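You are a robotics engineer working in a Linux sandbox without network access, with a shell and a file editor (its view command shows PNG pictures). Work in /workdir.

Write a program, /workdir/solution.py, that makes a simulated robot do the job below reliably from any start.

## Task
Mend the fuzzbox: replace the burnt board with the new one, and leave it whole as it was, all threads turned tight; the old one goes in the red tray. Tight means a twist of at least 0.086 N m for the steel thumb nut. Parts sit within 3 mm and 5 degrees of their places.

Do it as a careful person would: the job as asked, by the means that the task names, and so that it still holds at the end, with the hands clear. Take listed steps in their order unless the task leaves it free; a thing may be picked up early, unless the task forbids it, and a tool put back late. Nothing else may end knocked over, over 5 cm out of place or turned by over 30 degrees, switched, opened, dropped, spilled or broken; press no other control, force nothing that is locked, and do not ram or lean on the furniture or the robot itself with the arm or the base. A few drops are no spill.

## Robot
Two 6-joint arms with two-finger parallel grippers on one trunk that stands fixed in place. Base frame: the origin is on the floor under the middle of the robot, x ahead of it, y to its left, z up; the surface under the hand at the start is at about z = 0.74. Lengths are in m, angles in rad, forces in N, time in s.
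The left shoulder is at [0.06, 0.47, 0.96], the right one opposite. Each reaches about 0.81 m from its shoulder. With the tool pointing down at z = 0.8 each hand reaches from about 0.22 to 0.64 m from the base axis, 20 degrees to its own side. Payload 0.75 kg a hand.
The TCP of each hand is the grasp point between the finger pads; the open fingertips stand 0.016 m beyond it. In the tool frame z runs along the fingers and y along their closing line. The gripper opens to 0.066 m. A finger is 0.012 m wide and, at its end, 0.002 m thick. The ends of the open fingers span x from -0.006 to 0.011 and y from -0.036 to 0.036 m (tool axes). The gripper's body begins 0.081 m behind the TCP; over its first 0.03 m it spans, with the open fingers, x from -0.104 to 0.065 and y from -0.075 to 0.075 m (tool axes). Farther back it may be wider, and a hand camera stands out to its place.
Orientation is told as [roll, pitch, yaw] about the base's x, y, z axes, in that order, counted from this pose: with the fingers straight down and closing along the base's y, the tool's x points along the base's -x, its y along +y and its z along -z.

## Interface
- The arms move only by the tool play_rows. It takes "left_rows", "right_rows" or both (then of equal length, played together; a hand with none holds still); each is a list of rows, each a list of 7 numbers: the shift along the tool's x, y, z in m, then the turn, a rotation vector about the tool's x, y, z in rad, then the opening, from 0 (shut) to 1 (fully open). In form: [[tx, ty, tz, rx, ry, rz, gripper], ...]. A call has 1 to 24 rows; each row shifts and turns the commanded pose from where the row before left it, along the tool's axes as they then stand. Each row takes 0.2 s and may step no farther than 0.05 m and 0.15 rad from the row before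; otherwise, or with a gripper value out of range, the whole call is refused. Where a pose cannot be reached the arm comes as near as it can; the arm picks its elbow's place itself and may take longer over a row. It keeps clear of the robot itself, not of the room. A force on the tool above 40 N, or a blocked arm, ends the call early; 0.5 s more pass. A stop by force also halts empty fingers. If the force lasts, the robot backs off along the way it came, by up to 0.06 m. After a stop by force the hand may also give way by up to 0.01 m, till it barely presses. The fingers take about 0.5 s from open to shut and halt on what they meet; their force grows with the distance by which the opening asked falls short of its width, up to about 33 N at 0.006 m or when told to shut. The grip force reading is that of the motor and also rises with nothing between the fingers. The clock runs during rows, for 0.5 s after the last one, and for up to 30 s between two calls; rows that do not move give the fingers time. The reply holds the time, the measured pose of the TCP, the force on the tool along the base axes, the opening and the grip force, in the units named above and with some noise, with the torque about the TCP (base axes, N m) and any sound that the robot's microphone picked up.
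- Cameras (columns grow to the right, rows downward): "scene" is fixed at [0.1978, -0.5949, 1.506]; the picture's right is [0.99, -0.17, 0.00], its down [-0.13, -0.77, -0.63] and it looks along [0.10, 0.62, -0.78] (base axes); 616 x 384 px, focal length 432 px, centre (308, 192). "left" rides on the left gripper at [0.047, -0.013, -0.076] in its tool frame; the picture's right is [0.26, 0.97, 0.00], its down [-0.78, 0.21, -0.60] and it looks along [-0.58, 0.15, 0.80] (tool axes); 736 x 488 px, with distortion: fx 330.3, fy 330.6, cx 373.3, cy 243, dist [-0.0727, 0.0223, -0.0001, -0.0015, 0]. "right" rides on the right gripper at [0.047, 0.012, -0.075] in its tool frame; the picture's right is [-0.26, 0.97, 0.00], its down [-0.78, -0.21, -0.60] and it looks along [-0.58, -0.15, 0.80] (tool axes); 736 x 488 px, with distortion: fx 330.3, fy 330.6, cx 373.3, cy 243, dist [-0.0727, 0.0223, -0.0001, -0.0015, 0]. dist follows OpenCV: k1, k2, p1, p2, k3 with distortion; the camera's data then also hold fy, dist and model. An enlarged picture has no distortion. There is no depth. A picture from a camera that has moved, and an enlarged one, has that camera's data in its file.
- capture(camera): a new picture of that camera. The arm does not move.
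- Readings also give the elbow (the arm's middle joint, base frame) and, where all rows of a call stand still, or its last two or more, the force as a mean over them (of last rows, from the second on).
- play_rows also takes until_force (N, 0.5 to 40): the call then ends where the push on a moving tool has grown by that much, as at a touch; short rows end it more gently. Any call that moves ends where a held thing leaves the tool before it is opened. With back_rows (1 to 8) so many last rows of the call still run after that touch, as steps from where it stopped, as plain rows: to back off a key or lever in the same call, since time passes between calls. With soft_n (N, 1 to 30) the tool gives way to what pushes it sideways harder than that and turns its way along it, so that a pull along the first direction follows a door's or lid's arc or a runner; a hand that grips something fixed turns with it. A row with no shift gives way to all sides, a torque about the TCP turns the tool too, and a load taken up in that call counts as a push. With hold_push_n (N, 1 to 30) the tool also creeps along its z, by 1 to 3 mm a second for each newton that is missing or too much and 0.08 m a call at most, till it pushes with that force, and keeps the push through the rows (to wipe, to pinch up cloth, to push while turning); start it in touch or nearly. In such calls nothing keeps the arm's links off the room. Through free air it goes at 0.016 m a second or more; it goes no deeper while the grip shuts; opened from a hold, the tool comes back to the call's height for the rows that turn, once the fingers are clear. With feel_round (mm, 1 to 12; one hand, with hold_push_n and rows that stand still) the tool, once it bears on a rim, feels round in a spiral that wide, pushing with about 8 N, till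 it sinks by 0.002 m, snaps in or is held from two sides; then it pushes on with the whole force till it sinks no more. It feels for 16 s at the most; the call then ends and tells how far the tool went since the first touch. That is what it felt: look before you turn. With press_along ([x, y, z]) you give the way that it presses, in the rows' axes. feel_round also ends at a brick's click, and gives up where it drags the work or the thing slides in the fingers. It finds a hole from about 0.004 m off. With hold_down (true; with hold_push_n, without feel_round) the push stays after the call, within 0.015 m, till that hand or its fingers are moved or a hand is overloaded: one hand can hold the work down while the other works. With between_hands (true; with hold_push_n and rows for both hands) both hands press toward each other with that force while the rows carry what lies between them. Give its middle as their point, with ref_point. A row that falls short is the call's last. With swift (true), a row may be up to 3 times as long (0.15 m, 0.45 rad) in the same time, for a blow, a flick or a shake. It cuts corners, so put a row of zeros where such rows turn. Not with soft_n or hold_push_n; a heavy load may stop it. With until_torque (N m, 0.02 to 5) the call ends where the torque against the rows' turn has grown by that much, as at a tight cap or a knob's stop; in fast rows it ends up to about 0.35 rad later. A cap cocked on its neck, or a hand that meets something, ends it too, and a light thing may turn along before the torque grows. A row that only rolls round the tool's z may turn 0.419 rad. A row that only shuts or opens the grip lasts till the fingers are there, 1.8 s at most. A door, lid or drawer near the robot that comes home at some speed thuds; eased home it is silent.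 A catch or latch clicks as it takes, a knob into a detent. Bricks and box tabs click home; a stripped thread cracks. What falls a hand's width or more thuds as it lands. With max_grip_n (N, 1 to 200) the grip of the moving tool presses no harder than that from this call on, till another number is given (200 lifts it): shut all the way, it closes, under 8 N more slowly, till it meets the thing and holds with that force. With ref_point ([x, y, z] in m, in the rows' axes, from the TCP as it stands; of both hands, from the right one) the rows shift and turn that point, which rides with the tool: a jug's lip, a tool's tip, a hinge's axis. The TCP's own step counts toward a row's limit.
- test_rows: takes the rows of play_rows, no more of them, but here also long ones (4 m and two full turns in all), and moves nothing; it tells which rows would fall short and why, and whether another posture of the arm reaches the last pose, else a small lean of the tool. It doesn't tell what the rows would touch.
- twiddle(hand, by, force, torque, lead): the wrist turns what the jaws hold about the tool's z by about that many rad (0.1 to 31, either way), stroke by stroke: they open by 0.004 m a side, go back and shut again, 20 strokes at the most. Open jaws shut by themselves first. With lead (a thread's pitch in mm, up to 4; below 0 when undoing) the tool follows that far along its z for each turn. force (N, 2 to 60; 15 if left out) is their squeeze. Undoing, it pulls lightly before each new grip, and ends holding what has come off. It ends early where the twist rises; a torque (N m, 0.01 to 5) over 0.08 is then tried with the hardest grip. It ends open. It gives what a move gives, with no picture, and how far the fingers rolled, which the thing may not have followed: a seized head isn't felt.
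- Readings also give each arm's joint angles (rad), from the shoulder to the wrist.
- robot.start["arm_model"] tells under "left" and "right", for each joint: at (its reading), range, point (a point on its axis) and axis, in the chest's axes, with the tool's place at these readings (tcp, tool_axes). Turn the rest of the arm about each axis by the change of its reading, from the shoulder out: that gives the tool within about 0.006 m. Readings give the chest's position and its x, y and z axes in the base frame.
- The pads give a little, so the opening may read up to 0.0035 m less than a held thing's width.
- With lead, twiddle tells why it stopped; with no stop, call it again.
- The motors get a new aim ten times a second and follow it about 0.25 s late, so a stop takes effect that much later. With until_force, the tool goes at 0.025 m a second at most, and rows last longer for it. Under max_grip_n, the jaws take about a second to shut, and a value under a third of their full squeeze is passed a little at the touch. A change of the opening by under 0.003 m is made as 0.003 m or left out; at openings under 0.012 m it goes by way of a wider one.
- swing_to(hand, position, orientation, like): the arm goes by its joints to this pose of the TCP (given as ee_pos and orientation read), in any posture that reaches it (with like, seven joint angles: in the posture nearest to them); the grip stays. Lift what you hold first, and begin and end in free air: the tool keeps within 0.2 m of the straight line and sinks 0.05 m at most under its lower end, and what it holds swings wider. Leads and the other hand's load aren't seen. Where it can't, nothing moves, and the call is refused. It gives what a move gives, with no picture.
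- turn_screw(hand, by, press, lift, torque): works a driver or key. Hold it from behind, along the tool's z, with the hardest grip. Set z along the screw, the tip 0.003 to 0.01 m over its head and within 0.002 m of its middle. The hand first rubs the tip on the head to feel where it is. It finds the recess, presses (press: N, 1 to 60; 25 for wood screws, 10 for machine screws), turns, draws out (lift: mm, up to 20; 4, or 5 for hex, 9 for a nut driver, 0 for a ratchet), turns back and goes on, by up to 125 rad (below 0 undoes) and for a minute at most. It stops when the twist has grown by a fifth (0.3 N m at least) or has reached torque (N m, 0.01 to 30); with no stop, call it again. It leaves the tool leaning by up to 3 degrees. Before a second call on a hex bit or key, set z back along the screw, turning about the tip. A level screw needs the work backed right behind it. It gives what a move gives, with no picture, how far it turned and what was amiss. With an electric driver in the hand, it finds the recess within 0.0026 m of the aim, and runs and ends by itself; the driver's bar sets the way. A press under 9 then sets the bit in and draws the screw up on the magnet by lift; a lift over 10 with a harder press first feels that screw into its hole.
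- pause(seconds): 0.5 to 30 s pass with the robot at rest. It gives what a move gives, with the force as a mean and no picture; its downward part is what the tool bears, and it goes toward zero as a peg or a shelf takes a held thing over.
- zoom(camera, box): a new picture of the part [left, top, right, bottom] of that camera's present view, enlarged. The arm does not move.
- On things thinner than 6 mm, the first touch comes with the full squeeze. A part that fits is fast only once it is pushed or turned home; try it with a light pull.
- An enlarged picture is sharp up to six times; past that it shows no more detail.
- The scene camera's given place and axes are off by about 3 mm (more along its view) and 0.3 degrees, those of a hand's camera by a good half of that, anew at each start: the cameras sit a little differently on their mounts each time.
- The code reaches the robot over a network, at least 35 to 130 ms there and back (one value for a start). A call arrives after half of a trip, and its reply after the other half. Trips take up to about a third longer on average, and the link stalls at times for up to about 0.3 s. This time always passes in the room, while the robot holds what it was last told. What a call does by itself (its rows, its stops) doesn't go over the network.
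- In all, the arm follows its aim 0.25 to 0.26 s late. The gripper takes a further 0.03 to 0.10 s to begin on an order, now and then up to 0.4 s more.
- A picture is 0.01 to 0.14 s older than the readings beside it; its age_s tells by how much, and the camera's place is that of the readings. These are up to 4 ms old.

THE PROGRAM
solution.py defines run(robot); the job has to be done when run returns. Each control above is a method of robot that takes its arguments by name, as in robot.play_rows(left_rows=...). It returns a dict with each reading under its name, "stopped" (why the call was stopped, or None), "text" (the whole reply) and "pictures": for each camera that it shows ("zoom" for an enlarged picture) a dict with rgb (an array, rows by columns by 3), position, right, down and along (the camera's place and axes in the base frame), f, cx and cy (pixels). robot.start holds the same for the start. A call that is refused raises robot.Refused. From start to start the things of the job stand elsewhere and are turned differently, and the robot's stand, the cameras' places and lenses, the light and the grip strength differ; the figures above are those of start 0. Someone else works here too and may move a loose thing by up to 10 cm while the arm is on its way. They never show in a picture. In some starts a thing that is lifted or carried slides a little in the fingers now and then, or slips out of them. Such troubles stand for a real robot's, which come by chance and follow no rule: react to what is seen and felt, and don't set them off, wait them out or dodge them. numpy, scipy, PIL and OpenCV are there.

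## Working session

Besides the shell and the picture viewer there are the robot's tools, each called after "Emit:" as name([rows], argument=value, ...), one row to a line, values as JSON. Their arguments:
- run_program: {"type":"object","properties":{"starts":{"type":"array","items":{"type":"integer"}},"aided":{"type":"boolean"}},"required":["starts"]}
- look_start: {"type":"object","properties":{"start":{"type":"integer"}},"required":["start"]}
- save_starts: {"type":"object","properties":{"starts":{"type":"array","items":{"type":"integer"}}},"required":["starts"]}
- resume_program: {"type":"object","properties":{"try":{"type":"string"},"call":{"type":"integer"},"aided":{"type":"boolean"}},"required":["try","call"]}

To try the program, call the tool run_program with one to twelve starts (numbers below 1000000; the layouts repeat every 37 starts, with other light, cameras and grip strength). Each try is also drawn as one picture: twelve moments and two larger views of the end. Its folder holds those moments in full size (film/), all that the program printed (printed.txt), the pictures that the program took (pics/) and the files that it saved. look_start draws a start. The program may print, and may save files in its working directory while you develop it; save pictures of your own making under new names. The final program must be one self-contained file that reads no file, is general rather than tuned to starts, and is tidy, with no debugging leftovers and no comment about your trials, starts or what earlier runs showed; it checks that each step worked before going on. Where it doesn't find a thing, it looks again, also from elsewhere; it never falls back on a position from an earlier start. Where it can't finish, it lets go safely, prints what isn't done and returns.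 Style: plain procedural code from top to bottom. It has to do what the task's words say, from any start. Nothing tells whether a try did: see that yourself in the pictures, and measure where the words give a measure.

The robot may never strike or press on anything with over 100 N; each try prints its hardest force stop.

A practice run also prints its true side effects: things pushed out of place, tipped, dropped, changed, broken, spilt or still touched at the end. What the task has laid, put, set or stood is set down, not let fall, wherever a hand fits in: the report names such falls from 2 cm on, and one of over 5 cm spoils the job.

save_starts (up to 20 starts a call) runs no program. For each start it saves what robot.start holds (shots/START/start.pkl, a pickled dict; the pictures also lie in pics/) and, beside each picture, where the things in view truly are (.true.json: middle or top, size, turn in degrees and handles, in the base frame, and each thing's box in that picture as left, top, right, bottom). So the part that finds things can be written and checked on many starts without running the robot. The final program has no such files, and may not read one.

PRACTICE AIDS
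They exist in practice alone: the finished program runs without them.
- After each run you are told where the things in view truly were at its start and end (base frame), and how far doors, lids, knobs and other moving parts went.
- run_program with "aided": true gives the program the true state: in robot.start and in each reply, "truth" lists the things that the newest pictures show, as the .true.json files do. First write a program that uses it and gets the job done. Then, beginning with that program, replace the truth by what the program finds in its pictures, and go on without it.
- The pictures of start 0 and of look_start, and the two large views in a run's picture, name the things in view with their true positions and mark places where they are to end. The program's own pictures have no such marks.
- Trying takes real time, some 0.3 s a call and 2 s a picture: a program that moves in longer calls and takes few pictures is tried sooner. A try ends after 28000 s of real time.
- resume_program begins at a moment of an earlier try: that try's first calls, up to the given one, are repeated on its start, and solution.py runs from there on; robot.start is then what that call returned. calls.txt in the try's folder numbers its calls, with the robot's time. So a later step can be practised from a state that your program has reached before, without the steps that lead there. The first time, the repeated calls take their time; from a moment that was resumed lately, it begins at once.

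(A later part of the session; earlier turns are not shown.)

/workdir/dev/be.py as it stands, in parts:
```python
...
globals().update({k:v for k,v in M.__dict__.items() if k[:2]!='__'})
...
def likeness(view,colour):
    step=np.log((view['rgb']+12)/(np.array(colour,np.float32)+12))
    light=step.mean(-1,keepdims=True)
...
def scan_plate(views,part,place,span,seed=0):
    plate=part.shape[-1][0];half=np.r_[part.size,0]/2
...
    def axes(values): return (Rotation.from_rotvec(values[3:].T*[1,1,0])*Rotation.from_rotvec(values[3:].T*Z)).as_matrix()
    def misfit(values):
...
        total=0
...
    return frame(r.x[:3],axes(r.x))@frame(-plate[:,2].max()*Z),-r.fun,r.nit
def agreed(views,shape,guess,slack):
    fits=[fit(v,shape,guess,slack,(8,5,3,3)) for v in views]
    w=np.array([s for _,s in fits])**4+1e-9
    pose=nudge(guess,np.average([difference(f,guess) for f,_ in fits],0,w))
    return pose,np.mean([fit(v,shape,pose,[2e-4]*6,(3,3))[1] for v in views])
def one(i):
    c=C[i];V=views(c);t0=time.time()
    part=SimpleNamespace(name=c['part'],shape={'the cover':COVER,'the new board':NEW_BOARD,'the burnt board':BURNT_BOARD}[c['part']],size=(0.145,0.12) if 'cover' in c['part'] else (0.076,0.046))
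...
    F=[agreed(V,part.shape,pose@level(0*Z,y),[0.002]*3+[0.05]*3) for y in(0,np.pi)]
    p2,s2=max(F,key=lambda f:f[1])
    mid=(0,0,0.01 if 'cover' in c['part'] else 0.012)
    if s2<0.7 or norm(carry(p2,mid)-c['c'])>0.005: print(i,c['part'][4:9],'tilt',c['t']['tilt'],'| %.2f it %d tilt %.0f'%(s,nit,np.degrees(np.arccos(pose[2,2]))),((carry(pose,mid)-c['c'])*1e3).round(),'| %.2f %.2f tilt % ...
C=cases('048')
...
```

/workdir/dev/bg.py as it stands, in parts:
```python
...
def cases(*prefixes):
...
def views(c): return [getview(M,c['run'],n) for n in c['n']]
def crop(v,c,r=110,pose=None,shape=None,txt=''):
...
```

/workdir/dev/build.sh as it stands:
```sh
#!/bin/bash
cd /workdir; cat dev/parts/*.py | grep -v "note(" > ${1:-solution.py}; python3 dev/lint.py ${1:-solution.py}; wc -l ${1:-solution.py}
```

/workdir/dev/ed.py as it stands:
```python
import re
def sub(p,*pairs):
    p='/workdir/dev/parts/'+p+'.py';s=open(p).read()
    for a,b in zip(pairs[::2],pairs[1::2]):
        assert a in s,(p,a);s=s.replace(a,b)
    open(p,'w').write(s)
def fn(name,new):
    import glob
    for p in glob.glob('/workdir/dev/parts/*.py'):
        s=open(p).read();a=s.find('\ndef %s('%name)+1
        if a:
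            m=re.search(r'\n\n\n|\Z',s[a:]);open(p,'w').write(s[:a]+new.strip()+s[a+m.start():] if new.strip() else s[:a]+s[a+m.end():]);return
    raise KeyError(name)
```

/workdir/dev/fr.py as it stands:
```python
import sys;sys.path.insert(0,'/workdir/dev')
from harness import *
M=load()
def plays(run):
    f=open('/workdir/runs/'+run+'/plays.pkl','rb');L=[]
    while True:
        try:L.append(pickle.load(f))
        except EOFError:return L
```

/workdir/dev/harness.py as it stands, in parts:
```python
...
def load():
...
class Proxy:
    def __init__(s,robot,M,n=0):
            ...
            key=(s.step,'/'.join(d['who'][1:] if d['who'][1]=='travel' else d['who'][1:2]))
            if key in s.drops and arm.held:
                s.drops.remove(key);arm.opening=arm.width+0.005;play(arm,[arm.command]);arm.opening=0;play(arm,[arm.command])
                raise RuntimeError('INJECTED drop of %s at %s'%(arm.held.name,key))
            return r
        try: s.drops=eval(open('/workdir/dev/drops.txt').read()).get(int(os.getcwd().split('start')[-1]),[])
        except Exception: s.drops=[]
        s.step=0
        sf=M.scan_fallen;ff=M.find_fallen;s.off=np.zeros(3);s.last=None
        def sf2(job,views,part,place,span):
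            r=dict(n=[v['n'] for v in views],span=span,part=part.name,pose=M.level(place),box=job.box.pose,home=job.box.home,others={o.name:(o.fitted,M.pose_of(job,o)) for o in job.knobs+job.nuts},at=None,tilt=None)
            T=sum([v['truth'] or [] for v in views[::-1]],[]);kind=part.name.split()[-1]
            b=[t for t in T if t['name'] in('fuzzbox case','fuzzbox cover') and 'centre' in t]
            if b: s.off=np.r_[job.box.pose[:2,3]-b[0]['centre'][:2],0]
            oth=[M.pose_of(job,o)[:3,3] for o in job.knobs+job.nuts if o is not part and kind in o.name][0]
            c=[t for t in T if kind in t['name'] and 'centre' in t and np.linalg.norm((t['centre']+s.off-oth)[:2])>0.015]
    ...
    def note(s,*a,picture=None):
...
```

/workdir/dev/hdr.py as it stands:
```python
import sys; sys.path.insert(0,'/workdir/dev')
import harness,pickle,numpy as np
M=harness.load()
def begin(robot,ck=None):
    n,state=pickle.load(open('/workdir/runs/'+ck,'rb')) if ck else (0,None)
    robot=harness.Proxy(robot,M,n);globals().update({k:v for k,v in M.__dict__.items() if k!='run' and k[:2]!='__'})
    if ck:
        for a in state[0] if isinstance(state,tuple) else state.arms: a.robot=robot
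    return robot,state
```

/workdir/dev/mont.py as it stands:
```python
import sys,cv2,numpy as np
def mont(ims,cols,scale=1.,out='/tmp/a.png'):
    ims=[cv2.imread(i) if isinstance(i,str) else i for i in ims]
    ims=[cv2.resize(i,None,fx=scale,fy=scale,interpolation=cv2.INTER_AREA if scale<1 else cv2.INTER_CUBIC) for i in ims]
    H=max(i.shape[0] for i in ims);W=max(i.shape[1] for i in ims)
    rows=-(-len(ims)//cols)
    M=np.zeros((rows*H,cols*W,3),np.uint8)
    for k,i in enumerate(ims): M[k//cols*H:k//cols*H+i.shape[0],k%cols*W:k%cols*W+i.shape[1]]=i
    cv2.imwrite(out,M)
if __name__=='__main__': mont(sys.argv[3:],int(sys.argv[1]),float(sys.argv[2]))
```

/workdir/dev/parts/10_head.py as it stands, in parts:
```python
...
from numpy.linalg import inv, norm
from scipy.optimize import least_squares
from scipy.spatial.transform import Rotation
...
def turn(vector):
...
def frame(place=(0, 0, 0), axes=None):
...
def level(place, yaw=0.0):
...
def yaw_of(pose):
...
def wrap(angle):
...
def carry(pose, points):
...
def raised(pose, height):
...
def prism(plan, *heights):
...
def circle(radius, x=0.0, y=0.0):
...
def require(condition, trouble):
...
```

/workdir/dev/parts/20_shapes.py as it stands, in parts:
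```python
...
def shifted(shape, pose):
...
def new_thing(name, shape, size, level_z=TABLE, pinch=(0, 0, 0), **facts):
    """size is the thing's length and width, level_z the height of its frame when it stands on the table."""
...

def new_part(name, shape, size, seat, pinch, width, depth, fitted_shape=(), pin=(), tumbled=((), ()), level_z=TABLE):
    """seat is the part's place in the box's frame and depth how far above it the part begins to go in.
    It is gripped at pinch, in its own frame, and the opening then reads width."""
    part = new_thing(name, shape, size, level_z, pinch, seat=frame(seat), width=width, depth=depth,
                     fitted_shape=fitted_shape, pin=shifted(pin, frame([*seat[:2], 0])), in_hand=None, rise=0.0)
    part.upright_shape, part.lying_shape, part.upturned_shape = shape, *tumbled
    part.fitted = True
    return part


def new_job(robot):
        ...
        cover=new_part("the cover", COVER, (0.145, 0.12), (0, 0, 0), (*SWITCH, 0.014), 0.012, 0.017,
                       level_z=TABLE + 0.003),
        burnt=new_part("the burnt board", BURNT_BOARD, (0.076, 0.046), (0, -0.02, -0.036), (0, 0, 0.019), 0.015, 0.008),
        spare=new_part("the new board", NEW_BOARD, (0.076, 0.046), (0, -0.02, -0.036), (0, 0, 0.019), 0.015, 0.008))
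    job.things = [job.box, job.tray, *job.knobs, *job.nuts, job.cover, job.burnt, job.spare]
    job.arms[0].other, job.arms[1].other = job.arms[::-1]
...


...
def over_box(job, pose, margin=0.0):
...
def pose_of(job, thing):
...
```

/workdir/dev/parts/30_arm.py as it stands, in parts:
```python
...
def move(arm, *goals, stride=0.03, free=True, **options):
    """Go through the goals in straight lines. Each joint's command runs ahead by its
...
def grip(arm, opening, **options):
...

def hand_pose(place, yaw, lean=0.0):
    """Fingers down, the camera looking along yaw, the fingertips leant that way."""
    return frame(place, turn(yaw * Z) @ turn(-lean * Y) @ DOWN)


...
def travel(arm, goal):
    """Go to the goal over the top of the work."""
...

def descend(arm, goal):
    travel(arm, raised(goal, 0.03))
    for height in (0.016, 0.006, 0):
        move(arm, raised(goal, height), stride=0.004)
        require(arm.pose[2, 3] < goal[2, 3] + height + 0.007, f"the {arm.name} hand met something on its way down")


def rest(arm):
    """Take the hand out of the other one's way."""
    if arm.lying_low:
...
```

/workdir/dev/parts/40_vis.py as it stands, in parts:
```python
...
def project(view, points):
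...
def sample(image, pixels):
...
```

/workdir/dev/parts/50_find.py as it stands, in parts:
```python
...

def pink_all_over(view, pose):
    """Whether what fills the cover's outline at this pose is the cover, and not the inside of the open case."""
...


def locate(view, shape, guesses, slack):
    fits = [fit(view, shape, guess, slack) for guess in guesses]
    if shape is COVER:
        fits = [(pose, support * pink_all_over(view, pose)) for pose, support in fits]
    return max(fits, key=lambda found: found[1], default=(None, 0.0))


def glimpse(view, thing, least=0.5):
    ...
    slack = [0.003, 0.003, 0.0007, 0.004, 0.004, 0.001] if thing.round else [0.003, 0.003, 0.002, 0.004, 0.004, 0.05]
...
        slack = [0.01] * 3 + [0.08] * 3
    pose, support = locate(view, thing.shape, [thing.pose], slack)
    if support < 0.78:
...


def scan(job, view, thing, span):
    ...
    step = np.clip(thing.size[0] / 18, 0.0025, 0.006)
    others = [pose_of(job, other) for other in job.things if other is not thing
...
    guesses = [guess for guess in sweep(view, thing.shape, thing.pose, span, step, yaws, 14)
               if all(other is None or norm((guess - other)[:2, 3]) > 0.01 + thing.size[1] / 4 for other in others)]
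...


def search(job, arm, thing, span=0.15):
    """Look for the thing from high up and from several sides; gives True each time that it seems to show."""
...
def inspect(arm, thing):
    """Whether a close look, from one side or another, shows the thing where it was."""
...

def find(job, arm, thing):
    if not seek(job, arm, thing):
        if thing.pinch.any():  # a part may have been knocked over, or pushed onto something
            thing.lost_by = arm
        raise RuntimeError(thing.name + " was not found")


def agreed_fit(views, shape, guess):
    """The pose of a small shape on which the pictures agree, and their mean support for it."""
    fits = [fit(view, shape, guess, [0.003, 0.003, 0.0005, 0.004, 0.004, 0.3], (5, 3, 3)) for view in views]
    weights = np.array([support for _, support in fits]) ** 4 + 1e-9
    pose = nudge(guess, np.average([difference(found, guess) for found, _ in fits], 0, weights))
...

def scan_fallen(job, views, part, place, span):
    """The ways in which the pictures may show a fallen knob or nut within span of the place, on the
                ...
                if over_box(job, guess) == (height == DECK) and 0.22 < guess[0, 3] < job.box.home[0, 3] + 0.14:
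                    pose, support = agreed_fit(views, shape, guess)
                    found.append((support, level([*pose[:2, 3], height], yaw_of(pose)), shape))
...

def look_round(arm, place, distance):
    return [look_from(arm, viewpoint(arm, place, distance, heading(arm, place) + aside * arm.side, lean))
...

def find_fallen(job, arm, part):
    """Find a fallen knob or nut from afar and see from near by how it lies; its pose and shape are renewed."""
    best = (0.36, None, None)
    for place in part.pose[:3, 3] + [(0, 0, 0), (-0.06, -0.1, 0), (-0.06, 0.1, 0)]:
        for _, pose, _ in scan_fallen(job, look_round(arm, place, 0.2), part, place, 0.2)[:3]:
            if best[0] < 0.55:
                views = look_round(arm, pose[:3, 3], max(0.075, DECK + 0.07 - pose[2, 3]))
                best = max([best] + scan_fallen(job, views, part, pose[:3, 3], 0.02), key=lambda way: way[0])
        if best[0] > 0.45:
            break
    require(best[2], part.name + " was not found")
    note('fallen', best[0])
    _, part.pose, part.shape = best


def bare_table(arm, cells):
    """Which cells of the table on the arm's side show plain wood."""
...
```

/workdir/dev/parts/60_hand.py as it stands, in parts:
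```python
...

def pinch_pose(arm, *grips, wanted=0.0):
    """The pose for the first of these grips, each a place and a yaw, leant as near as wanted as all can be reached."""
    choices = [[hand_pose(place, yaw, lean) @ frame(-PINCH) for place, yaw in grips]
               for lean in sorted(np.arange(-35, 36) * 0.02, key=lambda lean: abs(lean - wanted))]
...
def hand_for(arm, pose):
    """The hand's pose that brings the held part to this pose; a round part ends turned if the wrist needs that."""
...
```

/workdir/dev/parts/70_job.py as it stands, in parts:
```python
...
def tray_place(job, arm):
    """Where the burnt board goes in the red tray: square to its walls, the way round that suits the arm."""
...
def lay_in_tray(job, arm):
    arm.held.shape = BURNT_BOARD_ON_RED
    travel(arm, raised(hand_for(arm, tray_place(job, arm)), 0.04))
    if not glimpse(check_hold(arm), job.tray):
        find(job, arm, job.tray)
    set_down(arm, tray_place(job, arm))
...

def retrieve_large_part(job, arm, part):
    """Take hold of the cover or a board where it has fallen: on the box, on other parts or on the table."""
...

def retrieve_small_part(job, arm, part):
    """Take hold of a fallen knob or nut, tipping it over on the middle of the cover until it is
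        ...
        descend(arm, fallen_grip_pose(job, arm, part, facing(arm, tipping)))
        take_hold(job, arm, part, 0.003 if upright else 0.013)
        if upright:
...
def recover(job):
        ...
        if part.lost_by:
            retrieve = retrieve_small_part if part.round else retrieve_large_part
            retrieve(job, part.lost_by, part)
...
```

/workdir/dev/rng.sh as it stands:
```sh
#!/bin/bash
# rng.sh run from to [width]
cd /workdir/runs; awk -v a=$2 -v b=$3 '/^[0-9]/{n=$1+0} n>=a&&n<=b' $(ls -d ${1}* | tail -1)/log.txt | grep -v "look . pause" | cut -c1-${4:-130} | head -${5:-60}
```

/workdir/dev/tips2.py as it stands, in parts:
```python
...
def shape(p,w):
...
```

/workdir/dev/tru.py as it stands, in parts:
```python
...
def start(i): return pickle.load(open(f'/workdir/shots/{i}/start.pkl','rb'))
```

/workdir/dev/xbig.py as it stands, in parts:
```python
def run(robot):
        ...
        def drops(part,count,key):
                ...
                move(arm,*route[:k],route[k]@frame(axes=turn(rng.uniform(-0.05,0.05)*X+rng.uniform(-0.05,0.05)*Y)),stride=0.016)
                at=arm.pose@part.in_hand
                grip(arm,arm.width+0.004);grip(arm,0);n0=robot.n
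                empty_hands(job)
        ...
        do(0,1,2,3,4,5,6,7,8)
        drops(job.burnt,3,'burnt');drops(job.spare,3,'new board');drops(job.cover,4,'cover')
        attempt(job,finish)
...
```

```bash
cd /workdir/dev; python3 - <<'E'
s=open('be.py').read()
a=s.index("COL=");b=s.index("def agreed(")
s=s[:a]+'''COL={'the cover':(155,75,103),'the new board':(42,82,57),'the burnt board':(55,50,46)}
P=dict(ch=0.28,li=0.6,edge=1.0,gap=0.002,pop=80,seeds=3)
P.update(eval('dict(%s)'%os.environ.get('P','')))
def likeness(view,colour):
    step=np.log((view['rgb']+12)/(np.array(colour,np.float32)+12))
    light=step.mean(-1,keepdims=True)
    return 1/(1+(np.square((step-light)/P['ch']).sum(-1)+np.square(light[...,0]/P['li']))**2)
def scan_plate(views,part,place,span,seed=0):
    plate=part.shape[-1][0];half=np.r_[part.size,0]/2
    ring=prism([(x,y) for x,y in product(np.linspace(-1,1,9),repeat=2) if max(abs(x),abs(y))==1],0)
    points=np.array([ring*half*0.6,ring*(half-P['gap']),ring*(half+P['gap'])])
    maps=[np.dstack([np.log(v['rgb']+12),np.where(v['free'],likeness(v,COL[part.name]),np.nan)]).astype(np.float32) for v in views]
    def axes(values): return (Rotation.from_rotvec(values[3:].T*[1,1,0])*Rotation.from_rotvec(values[3:].T*Z)).as_matrix()
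    def misfit(values):
        placed=points[:,None]@axes(values).transpose(0,2,1)+values[:3].T[:,None]
        total=0
        for v,m in zip(views,maps):
            deep,inner,outer=(sample(m,px) for px in project(v,placed))
            edge=np.tanh(norm((inner-outer)[...,:3],axis=-1)/0.6)
            total+=np.nan_to_num(0.5*deep[...,3]+0.5*inner[...,3]-outer[...,3]+P['edge']*edge*np.minimum(1,2*inner[...,3]),nan=0.2).mean(-1)
        return -total/len(views)
    bounds=[(place[0]-span,place[0]+span),(place[1]-span,place[1]+span),(TABLE,DECK+0.03),(-0.9,0.9),(-0.9,0.9),(seed,seed+np.pi)]
    r=differential_evolution(misfit,bounds,strategy='rand1bin',popsize=P['pop'],maxiter=250,mutation=(0.3,0.7),recombination=0.9,seed=seed,polish=False,updating='deferred',vectorized=True)
    return frame(r.x[:3],axes(r.x))@frame(-plate[:,2].max()*Z),-r.fun,r.nit
'''+s[b:]
s=s.replace("pose,s,nit=scan_plate(V,part,c['at'][:3,3],0.15)","pose,s,nit=max((scan_plate(V,part,c['at'][:3,3],0.15,k) for k in range(P['seeds'])),key=lambda r:r[1])")
s=s.replace("    print(i,c","    if s2<0.7 or norm(carry(p2,mid)-c['c'])>0.005: print(i,c")
open('be.py','w').write(s)
E
(P="" python3 be.py > /tmp/o1 &  P="edge=0" python3 be.py > /tmp/o2; wait); cat /tmp/o1; echo; cat /tmp/o2
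```

```text
0 burnt tilt 0 | 1.02 it 71 tilt 10 [ 1.  1. -6.] | 0.52 0.51 tilt 12 [-1.  2. -5.] dyaw 0 3s
4 burnt tilt 152 | 1.18 it 73 tilt 26 [-1.  4.  7.] | 0.44 0.42 tilt 26 [-1.  4.  6.] dyaw -1 3s
9 burnt tilt 0 | 1.18 it 72 tilt 4 [-1.  1. -1.] | 0.49 0.48 tilt 2 [-0.  1. -1.] dyaw 0 3s
15 cover tilt 0 | 0.56 it 153 tilt 26 [  41. -427.   54.] | 0.19 0.18 tilt 27 [  41. -428.   53.] dyaw 18 7s
16 burnt tilt 180 | 1.01 it 78 tilt 7 [ 3. -2.  9.] | 0.40 0.38 tilt 6 [ 2. -2.  9.] dyaw 1 3s
17 new b tilt 179 | 1.21 it 68 tilt 4 [ 1. -1.  8.] | 0.40 0.37 tilt 2 [ 1. -0.  9.] dyaw -0 3s
22 burnt tilt 0 | 1.16 it 71 tilt 4 [-0.  0. -1.] | 0.46 0.46 tilt 2 [ 0.  1. -1.] dyaw 180 3s
24 new b tilt 44 | 0.69 it 97 tilt 41 [27.  5. -8.] | 0.14 0.13 tilt 42 [27.  6. -8.] dyaw 16 4s
27 burnt tilt 22 | 1.29 it 74 tilt 21 [-1. -1. -2.] | 0.47 0.45 tilt 22 [-0. -1. -2.] dyaw 2 3s
30 burnt tilt 41 | 1.04 it 133 tilt 39 [-1. -2.  0.] | 0.44 0.41 tilt 41 [-0. -1. -0.] dyaw -0 5s
37 burnt tilt 0 | 1.39 it 63 tilt 7 [-0. -0. -3.] | 0.60 0.58 tilt 6 [-1. -0. -1.] dyaw 0 3s
38 new b tilt 36 | 0.65 it 118 tilt 41 [ 2. -0. -1.] | 0.68 0.45 tilt 41 [ 1.  0. -0.] dyaw -1 5s

0 burnt tilt 0 | 0.41 it 87 tilt 8 [-12.   7.  16.] | 0.34 0.33 tilt 5 [-10.   7.  15.] dyaw -178 4s
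4 burnt tilt 152 | 0.44 it 141 tilt 24 [-1.  4.  8.] | 0.42 0.39 tilt 26 [-1.  4.  7.] dyaw -1 5s
7 new b tilt 44 | 0.14 it 22 tilt 34 [ 165. -116.  -21.] | 0.06 0.04 tilt 36 [ 165. -116.  -21.] dyaw 158 1s
9 burnt tilt 0 | 0.40 it 153 tilt 7 [-1. -0.  0.] | 0.38 0.36 tilt 6 [-1. -1. -0.] dyaw 0 6s
15 cover tilt 0 | 0.30 it 113 tilt 51 [  49. -594.   42.] | 0.17 0.16 tilt 52 [  49. -596.   41.] dyaw -49 6s
16 burnt tilt 180 | 0.35 it 119 tilt 22 [-24.  10.   4.] | 0.16 0.13 tilt 21 [-23.  11.   4.] dyaw -65 5s
17 new b tilt 179 | 0.64 it 74 tilt 1 [1. 0. 8.] | 0.40 0.38 tilt 1 [1. 0. 8.] dyaw -1 3s
22 burnt tilt 0 | 0.41 it 126 tilt 21 [ -3. -17.  -1.] | 0.20 0.18 tilt 23 [ -2. -16.  -1.] dyaw -91 5s
24 new b tilt 44 | 0.30 it 116 tilt 38 [26.  3. -5.] | 0.13 0.10 tilt 42 [27.  4. -5.] dyaw 21 5s
27 burnt tilt 22 | 0.51 it 93 tilt 15 [-2. -1.  1.] | 0.34 0.32 tilt 15 [-0. -0.  1.] dyaw -176 4s
30 burnt tilt 41 | 0.36 it 154 tilt 23 [-4. -0. -1.] | 0.24 0.23 tilt 23 [-3.  0. -1.] dyaw -2 6s
37 burnt tilt 0 | 0.54 it 79 tilt 4 [ 0. -1. -2.] | 0.49 0.45 tilt 5 [-1. -1. -0.] dyaw -180 3s
38 new b tilt 36 | 0.30 it 145 tilt 51 [12. -1. 24.] | 0.14 0.13 tilt 52 [12. -2. 23.] dyaw 4 4s
```

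```bash
cd /workdir/dev; python3 - <<'E'
from bg import *
C=cases('048');c=C[25];ims=[]
for v in views(c):
    im=np.clip(v['rgb'][:,:,::-1]*1.5,0,255).astype(np.uint8).copy()
    for (x,z),col in {(0.16,0.74):(0,255,0),(0.16,0.83):(0,255,255),(0.13,0.86):(255,255,0),(0.2,0.74):(0,0,255)}.items():
        for u in M.project(v,[[x,y,z] for y in np.arange(-0.3,0.4,0.02)]): cv2.circle(im,tuple(np.clip(u,-9999,9999).astype(int)),2,col,-1)
    ims.append(im)
mont(ims,3,0.75)
E
./rng.sh 048_start4 843 870 150 60 | grep -v "^  " | head -16
```

```text
843 1321s swing l swing_to [303.2 378.8 974.2] F [ 4 -2  2] Tz 0.08 w 65.4/0
844 1325s look_from l [343.4  94.6 854.3] F [-4  5  2] Tz 0.11 w 65.4/0
847 1329s look_from l [326.3  72.7 849.3] F [0 0 3] Tz -0.07 w 65.4/0
850 1333s look_from l [315.6  99.9 997.7] F [-7 10 -4] Tz 0.07 w 65.4/0
853 1338s look_from l [224.9 115.1 856.5] F [ 0 -2  2] Tz 0.1 w 65.4/0
856 1345s look_from l [228.6 136.7 841.7] F [-2 -2  3] Tz 0.07 w 65.4/0
TROUBLE recover the cover is no longer where it was
859 1348s rest l [228.6 136.1 886.6] F [-2  0 -4] Tz 0.04 w 65.4/0
860 1350s swing l swing_to [303.6 378.3 971.9] F [ 6 -3  0] Tz -0.15 w 65.4/0
861 1353s look_from l [204.6 124.7 849.6] F [-2  7  3] Tz 0.08 w 65.4/0 left hand out of reach, approached as far as the arm can: row 12 (row 12: the 
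864 1357s look_from l [179.1 103.1 852.4] F [ 2 -2  3] Tz -0.08 w 65.4/0 left hand out of reach, approached as far as the arm can: row 10 (row 10: the
867 1362s look_from l [181.8 133.8 962.5] F [-2  8 -2] Tz 0.11 w 65.4/0
870 1366s look_from l [237.1 107.1 834.2] F [ 0 -1  3] Tz 0.04 w 65.4/0
```

View /tmp/a.png

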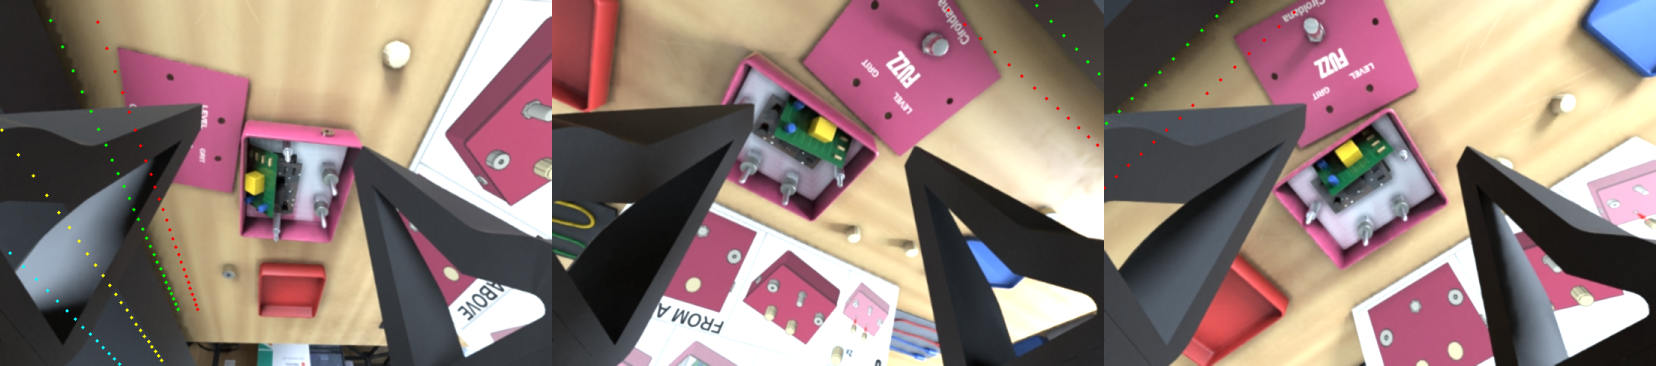

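```bash
cd /workdir/dev; ./rng.sh 048_start4 861 882 260 60 | grep -v "^  " | cut -c1-250 | head -12; PYTHONPATH=. python3 - <<'E'
from ed import *
sub('10_head','from scipy.optimize import least_squares','from scipy.optimize import differential_evolution, least_squares')
sub('20_shapes','''def new_part(name, shape, size, seat, pinch, width, depth, fitted_shape=(), pin=(), tumbled=((), ()), level_z=TABLE):''',
'''def new_part(name, shape, size, seat, pinch, width, depth, fitted_shape=(), pin=(), tumbled=((), ()), **facts):''',
'''    part = new_thing(name, shape, size, level_z, pinch, seat=frame(seat), width=width, depth=depth,
                     fitted_shape=fitted_shape, pin=shifted(pin, frame([*seat[:2], 0])), in_hand=None, rise=0.0)
''','''    part = new_thing(name, shape, size, pinch=pinch, seat=frame(seat), width=width, depth=depth, in_hand=None, rise=0.0,
                     fitted_shape=fitted_shape, pin=shifted(pin, frame([*seat[:2], 0])), **facts)
''',
'''                       level_z=TABLE + 0.003),
        burnt=new_part("the burnt board", BURNT_BOARD, (0.076, 0.046), (0, -0.02, -0.036), (0, 0, 0.019), 0.015, 0.008),
        spare=new_part("the new board", NEW_BOARD, (0.076, 0.046), (0, -0.02, -0.036), (0, 0, 0.019), 0.015, 0.008))
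''','''                       level_z=TABLE + 0.003, colour=(155, 75, 103)))
    job.burnt, job.spare = (
        new_part(name, shape, (0.076, 0.046), (0, -0.02, -0.036), (0, 0, 0.019), 0.015, 0.008, colour=colour)
        for name, shape, colour in [("the burnt board", BURNT_BOARD, (55, 50, 46)),
                                    ("the new board", NEW_BOARD, (42, 82, 57))])
''')
sub('30_arm','''def hand_pose(place, yaw, lean=0.0):
    """Fingers down, the camera looking along yaw, the fingertips leant that way."""
    return frame(place, turn(yaw * Z) @ turn(-lean * Y) @ DOWN)
''','''def hand_pose(place, yaw, lean=0.0, bank=0.0):
    """Fingers down, the camera looking along yaw, the fingertips leant that way and banked to its left."""
    return frame(place, turn(yaw * Z) @ turn(bank * X) @ turn(-lean * Y) @ DOWN)
''')
fn('descend','''
def descend(arm, goal):
    """Go down to the goal as steeply as the pads slant."""
    up = Z - goal[2, 1] * goal[:3, 1]
    travel(arm, frame(0.03 * up) @ goal)
    for height in (0.016, 0.006, 0):
        move(arm, frame(height * up) @ goal, stride=0.004)
        require(arm.pose[2, 3] < goal[2, 3] + height + 0.007, f"the {arm.name} hand met something on its way down")
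''')
sub('60_hand','wanted=0.0):','wanted=0.0, bank=0.0):','hand_pose(place, yaw, lean) @ frame(-PINCH)','hand_pose(place, yaw, lean, bank) @ frame(-PINCH)')
fn('pink_all_over','')
fn('locate','''
def locate(view, shape, guesses, slack):
    return max((fit(view, shape, guess, slack) for guess in guesses), key=lambda found: found[1], default=(None, 0.0))
''')
fn('seek','')
fn('find','''
def find(job, arm, thing):
    rest(arm.other)
    if not inspect(arm, thing) and not any(inspect(arm, thing) for _ in search(job, arm, thing)):
        if thing is not job.box and thing is not job.tray:  # it may have been knocked over, or pushed onto something
            thing.lost_by = arm
        raise RuntimeError(thing.name + " was not found")
''')
sub('50_find','''    if thing.lost_by and not thing.round:
        slack = [0.01] * 3 + [0.08] * 3
''','',
'''    others = [pose_of(job, other) for other in job.things if other is not thing
              and not (thing is job.box and other.fitted) and (other.round or not thing.lost_by)]
''','''    others = [pose_of(job, other) for other in job.things
              if other is not thing and not (thing is job.box and other.fitted)]
''',
'''def agreed_fit(views, shape, guess):
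    """The pose of a small shape on which the pictures agree, and their mean support for it."""
    fits = [fit(view, shape, guess, [0.003, 0.003, 0.0005, 0.004, 0.004, 0.3], (5, 3, 3)) for view in views]
''','''def agreed_fit(views, shape, guess, slack):
    """The pose of the shape on which the pictures agree, and their mean support for it."""
    fits = [fit(view, shape, guess, slack, (5, 3, 3)) for view in views]
''','pose, support = agreed_fit(views, shape, guess)','pose, support = agreed_fit(views, shape, guess, [0.003, 0.003, 0.0005, 0.004, 0.004, 0.3])',
'def scan_fallen(','def scan_for_round_part(',
'def look_round(','''def scan_for_flat_part(job, views, part, place, span):
    """The same for the cover or a board, which may lie at any slant: a patch of its colour with edges all round."""
    ring = prism([at for at in product(np.linspace(-1, 1, 9), repeat=2) if np.abs(at).max() == 1], 0)
    half, top = np.r_[part.size, 0] / 2, part.shape[-1][0][:, 2].max()
    rings = ring * np.array([0.6 * half, half - 0.002, half + 0.002])[:, None, None]
    images = []
    for view in views:
        step = np.log((view["rgb"] + 12) / np.add(part.colour, 12, dtype=np.float32))
        light = step.mean(-1)
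        likeness = 1 / (1 + (np.square((step - light[..., None]) / 0.28).sum(-1) + np.square(light / 0.6)) ** 2)
        images.append(np.dstack([step, np.where(view["free"], likeness, np.nan)]))

    def misfit(values):
        placed = rings @ Rotation.from_euler("ZXY", values[3:].T).inv().as_matrix() + values[:3].T[:, None]
        deep, inner, outer = np.stack([[sample(image, pixels) for pixels in project(view, placed)]
                                       for view, image in zip(views, images)], 1)
        edge = np.tanh(norm((inner - outer)[..., :3], axis=-1) / 0.6) * np.minimum(1, 2 * inner[..., 3])
        return -np.nan_to_num(((deep + inner) / 2 - outer)[..., 3] + edge, nan=0.2).mean((0, 2)) / 2

    bounds = [*(place[:2, None] + [-span, span]), (TABLE, DECK + 0.03), (-2.5, 2.5), (-0.9, 0.9), (-0.9, 0.9)]
    best = min((differential_evolution(misfit, bounds, strategy="rand1bin", maxiter=300, popsize=80, seed=seed,
                                       mutation=(0.3, 0.7), recombination=0.9, polish=False, updating="deferred",
                                       vectorized=True) for seed in range(3)), key=lambda result: result.fun)
    guess = frame(best.x[:3], Rotation.from_euler("ZXY", best.x[3:]).as_matrix())
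    ways_round = [agreed_fit(views, part.shape, guess @ level(-top * Z, yaw), [0.002] * 3 + [0.05] * 3)
                  for yaw in (0, np.pi)]
    pose, _ = max(ways_round, key=lambda way: way[1] + 0.025 * np.cos(yaw_of(way[0]) - yaw_of(part.pose)))
    return [(-best.fun, pose, part.shape)] if -best.fun > 0.3 else []


def look_round(''')
fn('find_fallen','''
def find_fallen(job, arm, part):
    """Find a fallen part from afar and see from near by how it lies; its pose and shape are renewed."""
    scan_for, near = (scan_for_round_part, 0.075) if part.round else (scan_for_flat_part, 0.13)
    best = (0.36, None, None)
    for place in part.pose[:3, 3] + [(0, 0, 0), (-0.06, -0.1, 0), (-0.06, 0.1, 0)]:
        for _, pose, _ in scan_for(job, look_round(arm, place, 0.2), part, place, 0.2)[:3]:
            if best[0] < 0.55:
                views = look_round(arm, pose[:3, 3], near + max(0, DECK - 0.005 - pose[2, 3]))
                best = max([best] + scan_for(job, views, part, pose[:3, 3], part.size[1]), key=lambda way: way[0])
        if best[0] > 0.45:
            break
    require(best[2], part.name + " was not found")
    note('fallen', best[0])
    _, part.pose, part.shape = best
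''')
fn('retrieve_large_part','''
def retrieve_flat_part(job, arm, part):
    """Take hold of the fallen cover or board, the hand following its slant as far as there is room."""
    find_fallen(job, arm, part)
    place = carry(part.pose, part.pinch)
    yaw, bank, pitch = Rotation.from_matrix(part.pose[:3, :3]).as_euler("ZXY")
    note('LIE', part.name, 'slant %.2f %.2f' % (bank, pitch), part.pose[:3, 3], yaw)
    off_the_stand = 6 * max(0, 0.25 - place[0]) * np.sin(yaw)
    bank = np.clip(off_the_stand if off_the_stand or part is job.cover else bank, -0.5, 0.5)
    part.pose = hand_pose(place, yaw, -pitch, bank) @ frame(axes=DOWN) @ frame(-part.pinch)  # as the pads will turn it
    hand = pinch_pose(arm, (place, yaw if arm.side > 0 else yaw + np.pi),
                      wanted=np.clip(-pitch * arm.side, -0.4, 0.4), bank=bank * arm.side)
    arm.opening = part.width + 0.02
    descend(arm, hand)
    grip(arm, 0)
    if arm.width < 0.004 and part is job.burnt:  # it lies upside down, and is taken by its edges
        grip(arm, SPAN)
        move(arm, raised(hand, -0.008), stride=0.002, free=False)
        part.pose = raised(part.pose, -0.007)
    take_hold(job, arm, part, askew=True)
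''')
fn('take_hold','''
def take_hold(job, arm, part, askew=False):
    grip(arm, 0)
    require(arm.width > 0.007 if askew else abs(arm.width - part.width) < 0.003, "the fingers missed " + part.name)
    part.in_hand = inv(arm.pose) @ pose_of(job, part)
    part.in_hand[1, 3] -= carry(part.in_hand, part.pinch)[1]
    arm.held, arm.snapped = part, False
''')
sub('70_job','take_hold(job, arm, part, 0.003 if upright else 0.013)','take_hold(job, arm, part, askew=not upright)',
'retrieve_small_part','retrieve_round_part','else retrieve_large_part','else retrieve_flat_part',
'''    arm.held.shape = BURNT_BOARD_ON_RED
    travel(arm, raised(hand_for(arm, tray_place(job, arm)), 0.04))
''','''    travel(arm, raised(hand_for(arm, tray_place(job, arm)), 0.04))
    arm.held.shape = BURNT_BOARD_ON_RED
''')
s=open('harness.py').read().replace('M.scan_fallen','M.scan_for_round_part');open('harness.py','w').write(s)
E
sed -i 's/M.scan_fallen/M.scan_for_round_part/; s/\bscan_fallen/scan_for_round_part/' fe.py fd.py; ./build.sh /tmp/s.py; cat > be2.py <<'E'
from bg import *
globals().update({k:v for k,v in M.__dict__.items() if k[:2]!='__'})
C=cases(*sys.argv[3:])
for i,c in enumerate(C):
    if i%int(sys.argv[2])!=int(sys.argv[1]): continue
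    V=views(c);t0=time.time()
    job=new_job(SimpleNamespace(start=pickle.load(open('/workdir/runs/%s/start.pkl'%c['run'],'rb'))))
    part=[t for t in job.things if t.name==c['part']][0];part.pose=c['at']
    r=scan_for_flat_part(job,V,part,c['at'][:3,3],0.2)
    if not r: print(i,'none');continue
    s,p,_=r[0];mid=(0,0,0.01 if 'cover' in c['part'] else 0.012);dy=np.degrees(wrap(yaw_of(p)-np.radians(c['t']['yaw'])))
    if s<0.5 or norm(carry(p,mid)-c['c'])>0.005 or abs(dy)>5: print(i,c['part'][4:9],'tilt',c['t']['tilt'],'| %.2f tilt %.0f'%(s,np.degrees(np.arccos(p[2,2]))),((carry(p,mid)-c['c'])*1e3).round(),'dyaw %.0f'%dy,'%.0fs'%(time.time()-t0),flush=True)
E
(python3 be2.py 0 2 048 & python3 be2.py 1 2 048; wait) 2>&1 | sort -n
```

```text
861 1353s look_from l [204.6 124.7 849.6] F [-2  7  3] Tz 0.08 w 65.4/0 left hand out of reach, approached as far as the arm can: row 12 (row 12: the arm would meet the robot's body; short by 0.005 m and 0.0 rad)
864 1357s look_from l [179.1 103.1 852.4] F [ 2 -2  3] Tz -0.08 w 65.4/0 left hand out of reach, approached as far as the arm can: row 10 (row 10: the arm would meet the robot's body; short by 0.004 m and 0.0 rad)
867 1362s look_from l [181.8 133.8 962.5] F [-2  8 -2] Tz 0.11 w 65.4/0
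870 1366s look_from l [237.1 107.1 834.2] F [ 0 -1  3] Tz 0.04 w 65.4/0
873 1370s look_from l [226.5 100.4 815.2] F [-1 -1  2] Tz 0.08 w 65.4/0 left hand out of reach, approached as far as the arm can: row 11 (row 11: the arm would meet the robot's body; short by 0.004 m and 0.0 rad)
876 1372s reach_for l [225.7 102.4 812.4] F [-1  1  1] Tz 0.07 w 26.6/0 left hand out of reach, approached as far as the arm can: row 1 (row 1: the arm would meet the robot's body; short by 0.014 m and 0.0 rad)
877 1375s reach_for l [228.2  98.5 784.2] F [ 0 -1  3] Tz -0.09 w 26.6/0
878 1376s reach_for l [227.1  98.7 773.4] F [ 2 -1  3] Tz -0.18 w 26.6/0
879 1377s reach_for l [226.5  99.8 766.2] F [-3  6  2] Tz -0.1 w 26.6/0
880 1378s take_hold l [226.8  98.6 766.5] F [0 3 3] Tz -0.02 w 12.0/33
881 1379s empty_hands l [226.8  98.6 766.5] F [-1  3  4] Tz -0.04 w 12.0/32
882 1381s empty_hands l [226.4  98.9 796.2] F [ 0  0 -6] Tz -0.02 w 12.0/33
unused ['run']
long []
1523 /tmp/s.py
2 new b tilt 39 | 0.47 tilt 39 [ 2.  1. -1.] dyaw -0 5s
4 burnt tilt 152 | 0.59 tilt 26 [-1.  4.  6.] dyaw -1 4s
7 new b tilt 44 | 0.37 tilt 44 [ 1.  1. -2.] dyaw -1 6s
15 none
16 burnt tilt 180 | 0.51 tilt 6 [ 2. -2.  9.] dyaw 1 3s
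17 new b tilt 179 | 0.60 tilt 2 [ 2. -0.  8.] dyaw 179 5s
24 new b tilt 44 | 0.34 tilt 43 [27.  5. -8.] dyaw 16 6s
32 new b tilt 38 | 0.48 tilt 37 [ 1.  1. -1.] dyaw -0 5s
38 new b tilt 36 | 0.32 tilt 42 [ 1.  0. -0.] dyaw -1 8s
```

```bash
cd /workdir/dev; python3 - <<'E'
from bg import *
globals().update({k:v for k,v in M.__dict__.items() if k[:2]!='__'})
C=cases('048')
for col in [(42,82,57),(30,72,45),(24,66,38)]:
  out=[]
  for i,c in enumerate(C):
    if 'new' not in c['part']: continue
    V=views(c)
    job=new_job(SimpleNamespace(start=pickle.load(open('/workdir/runs/%s/start.pkl'%c['run'],'rb'))))
    part=job.spare;part.pose=c['at'];part.colour=col
    r=scan_for_flat_part(job,V,part,c['at'][:3,3],0.2)
    out.append('%d:%.2f%s'%(i,r[0][0],'' if norm(carry(r[0][1],(0,0,.012))-c['c'])<0.01 else '!') if r else '%d:none'%i)
  print(col,*out,flush=True)
E
```

```text
(42, 82, 57) 1:0.70 2:0.47 5:0.54 6:0.57 7:0.37 10:0.78 11:0.60 17:0.60 23:0.77 24:0.34! 28:0.68 31:0.61 32:0.48 38:0.32
(30, 72, 45) 1:0.52 2:0.54 5:0.33 6:0.34 7:0.41 10:0.71 11:0.60 17:0.48 23:0.70 24:0.43 28:0.55 31:0.32 32:0.41 38:none
(24, 66, 38) 1:0.41 2:0.54 5:none 6:none 7:0.42 10:0.60 11:0.55 17:0.33 23:0.54 24:0.43 28:0.40 31:none 32:0.35 38:none
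```

```bash
cd /workdir/dev; python3 - <<'E'
from bg import *
C=cases('048');ims=[]
for i in (5,7,24,31,32,38):
    c=C[i];ims+=[crop(v,c,85,txt='%d t%s'%(i,c['t']['tilt'])) for v in views(c)]
mont(ims,6,1.0)
E
```

```text
(no output)
```

View /tmp/a.png

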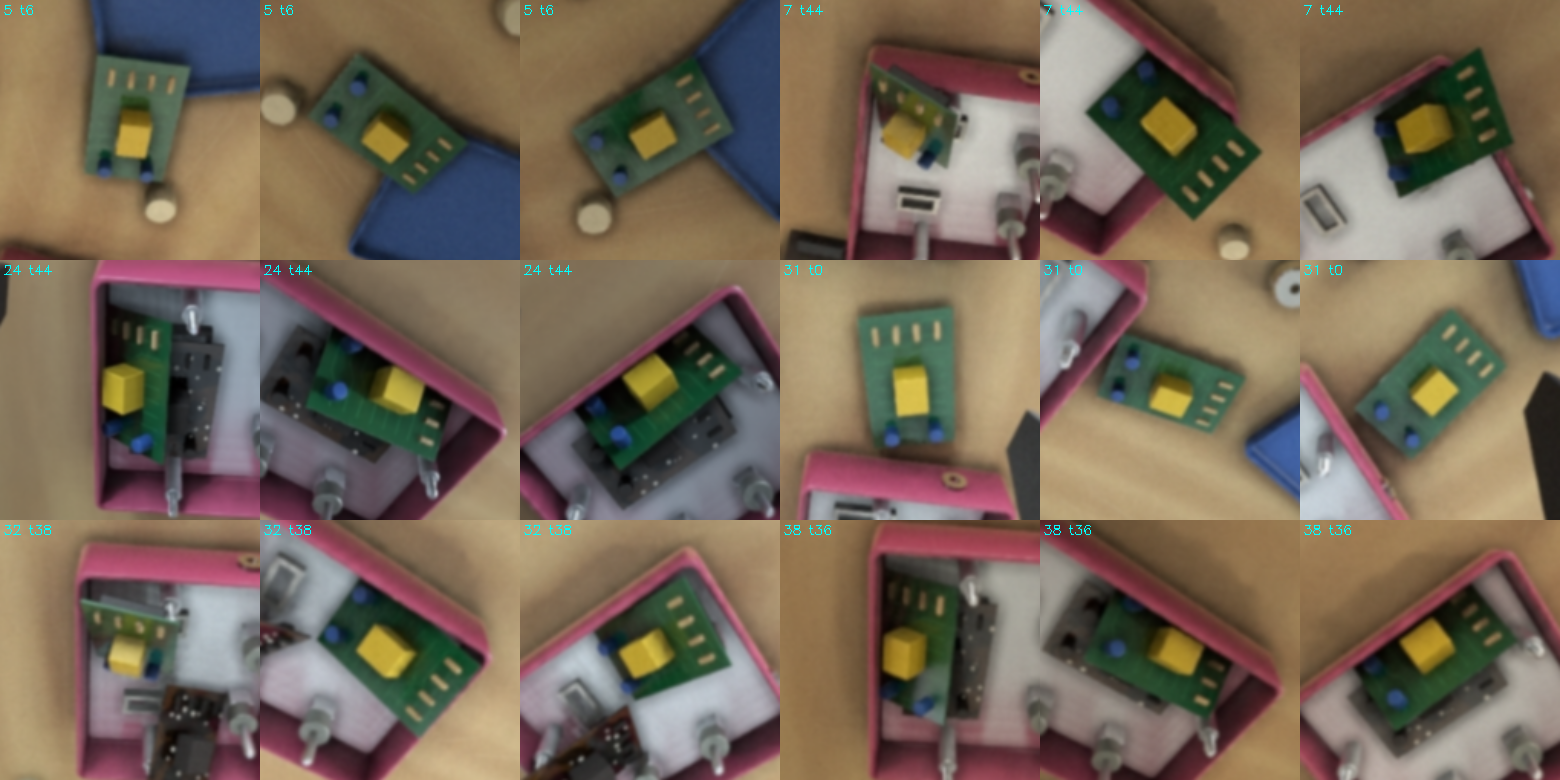

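```bash
cd /workdir/dev; PYTHONPATH=. python3 - <<'E'
from ed import *
sub('20_shapes','colour=(155, 75, 103)','colours=[(155, 75, 103)]','0.008, colour=colour)','0.008, colours=colours)',
'''        for name, shape, colour in [("the burnt board", BURNT_BOARD, (55, 50, 46)),
                                    ("the new board", NEW_BOARD, (42, 82, 57))])''',
'''        for name, shape, colours in [("the burnt board", BURNT_BOARD, [(55, 50, 46)]),
                                     ("the new board", NEW_BOARD, [(52, 90, 66), (22, 58, 28)])])''')
sub('50_find','''    images = []
    for view in views:
        step = np.log((view["rgb"] + 12) / np.add(part.colour, 12, dtype=np.float32))
        light = step.mean(-1)
        likeness = 1 / (1 + (np.square((step - light[..., None]) / 0.28).sum(-1) + np.square(light / 0.6)) ** 2)
        images.append(np.dstack([step, np.where(view["free"], likeness, np.nan)]))
''','''    images = [np.dstack([np.log(view["rgb"] + 12), likeness(view, part.colours)]) for view in views]
''','def scan_for_flat_part(','''def likeness(view, colours):
    """How like one of these colours each pixel is, from 0 to 1; not a number where the fingers hide it."""
    step = np.log((view["rgb"][:, :, None] + 12) / np.add(colours, 12, dtype=np.float32))
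    light = step.mean(-1)
    distance = np.square((step - light[..., None]) / 0.28).sum(-1) + np.square(light / 0.6)
    return np.where(view["free"], 1 / (1 + distance.min(-1) ** 2), np.nan)


def scan_for_flat_part(''')
E
(python3 be2.py 0 2 048 & python3 be2.py 1 2 048; wait) 2>&1 | sort -n
python3 - <<'E'
s=open('/workdir/dev/xbig.py').read()
s=s.replace("grip(arm,arm.width+0.004);grip(arm,0)","grip(arm,arm.width+0.006);move(arm,raised(arm.pose,0.012),free=False);grip(arm,0)")
s=s.replace("at=arm.pose@part.in_hand","at=arm.pose@part.in_hand\n                if part is job.burnt: part.shape=BURNT_BOARD")
s=s.replace("drops(job.burnt,3,'burnt');drops(job.spare,3,'new board');drops(job.cover,4,'cover')",
"""order=[(job.cover,3,'cover'),(job.burnt,2,'burnt'),(job.spare,2,'new board')]
        for o in order[start%3:]+order[:start%3]:
            if not drops(*o) and over_box(job,o[0].pose,0.02): break""")
open('/workdir/dev/xbig.py','w').write(s)
E
cat hdr.py xbig.py > ../solution.py
```

```text
4 burnt tilt 152 | 0.59 tilt 26 [-1.  4.  6.] dyaw -1 4s
15 none
16 burnt tilt 180 | 0.51 tilt 6 [ 2. -2.  9.] dyaw -179 3s
17 new b tilt 179 | 0.61 tilt 2 [ 1. -0.  8.] dyaw 180 4s
24 new b tilt 44 | 0.35 tilt 43 [27.  5. -9.] dyaw 17 6s
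38 new b tilt 36 | 0.35 tilt 42 [ 1.  0. -0.] dyaw -1 7s
```

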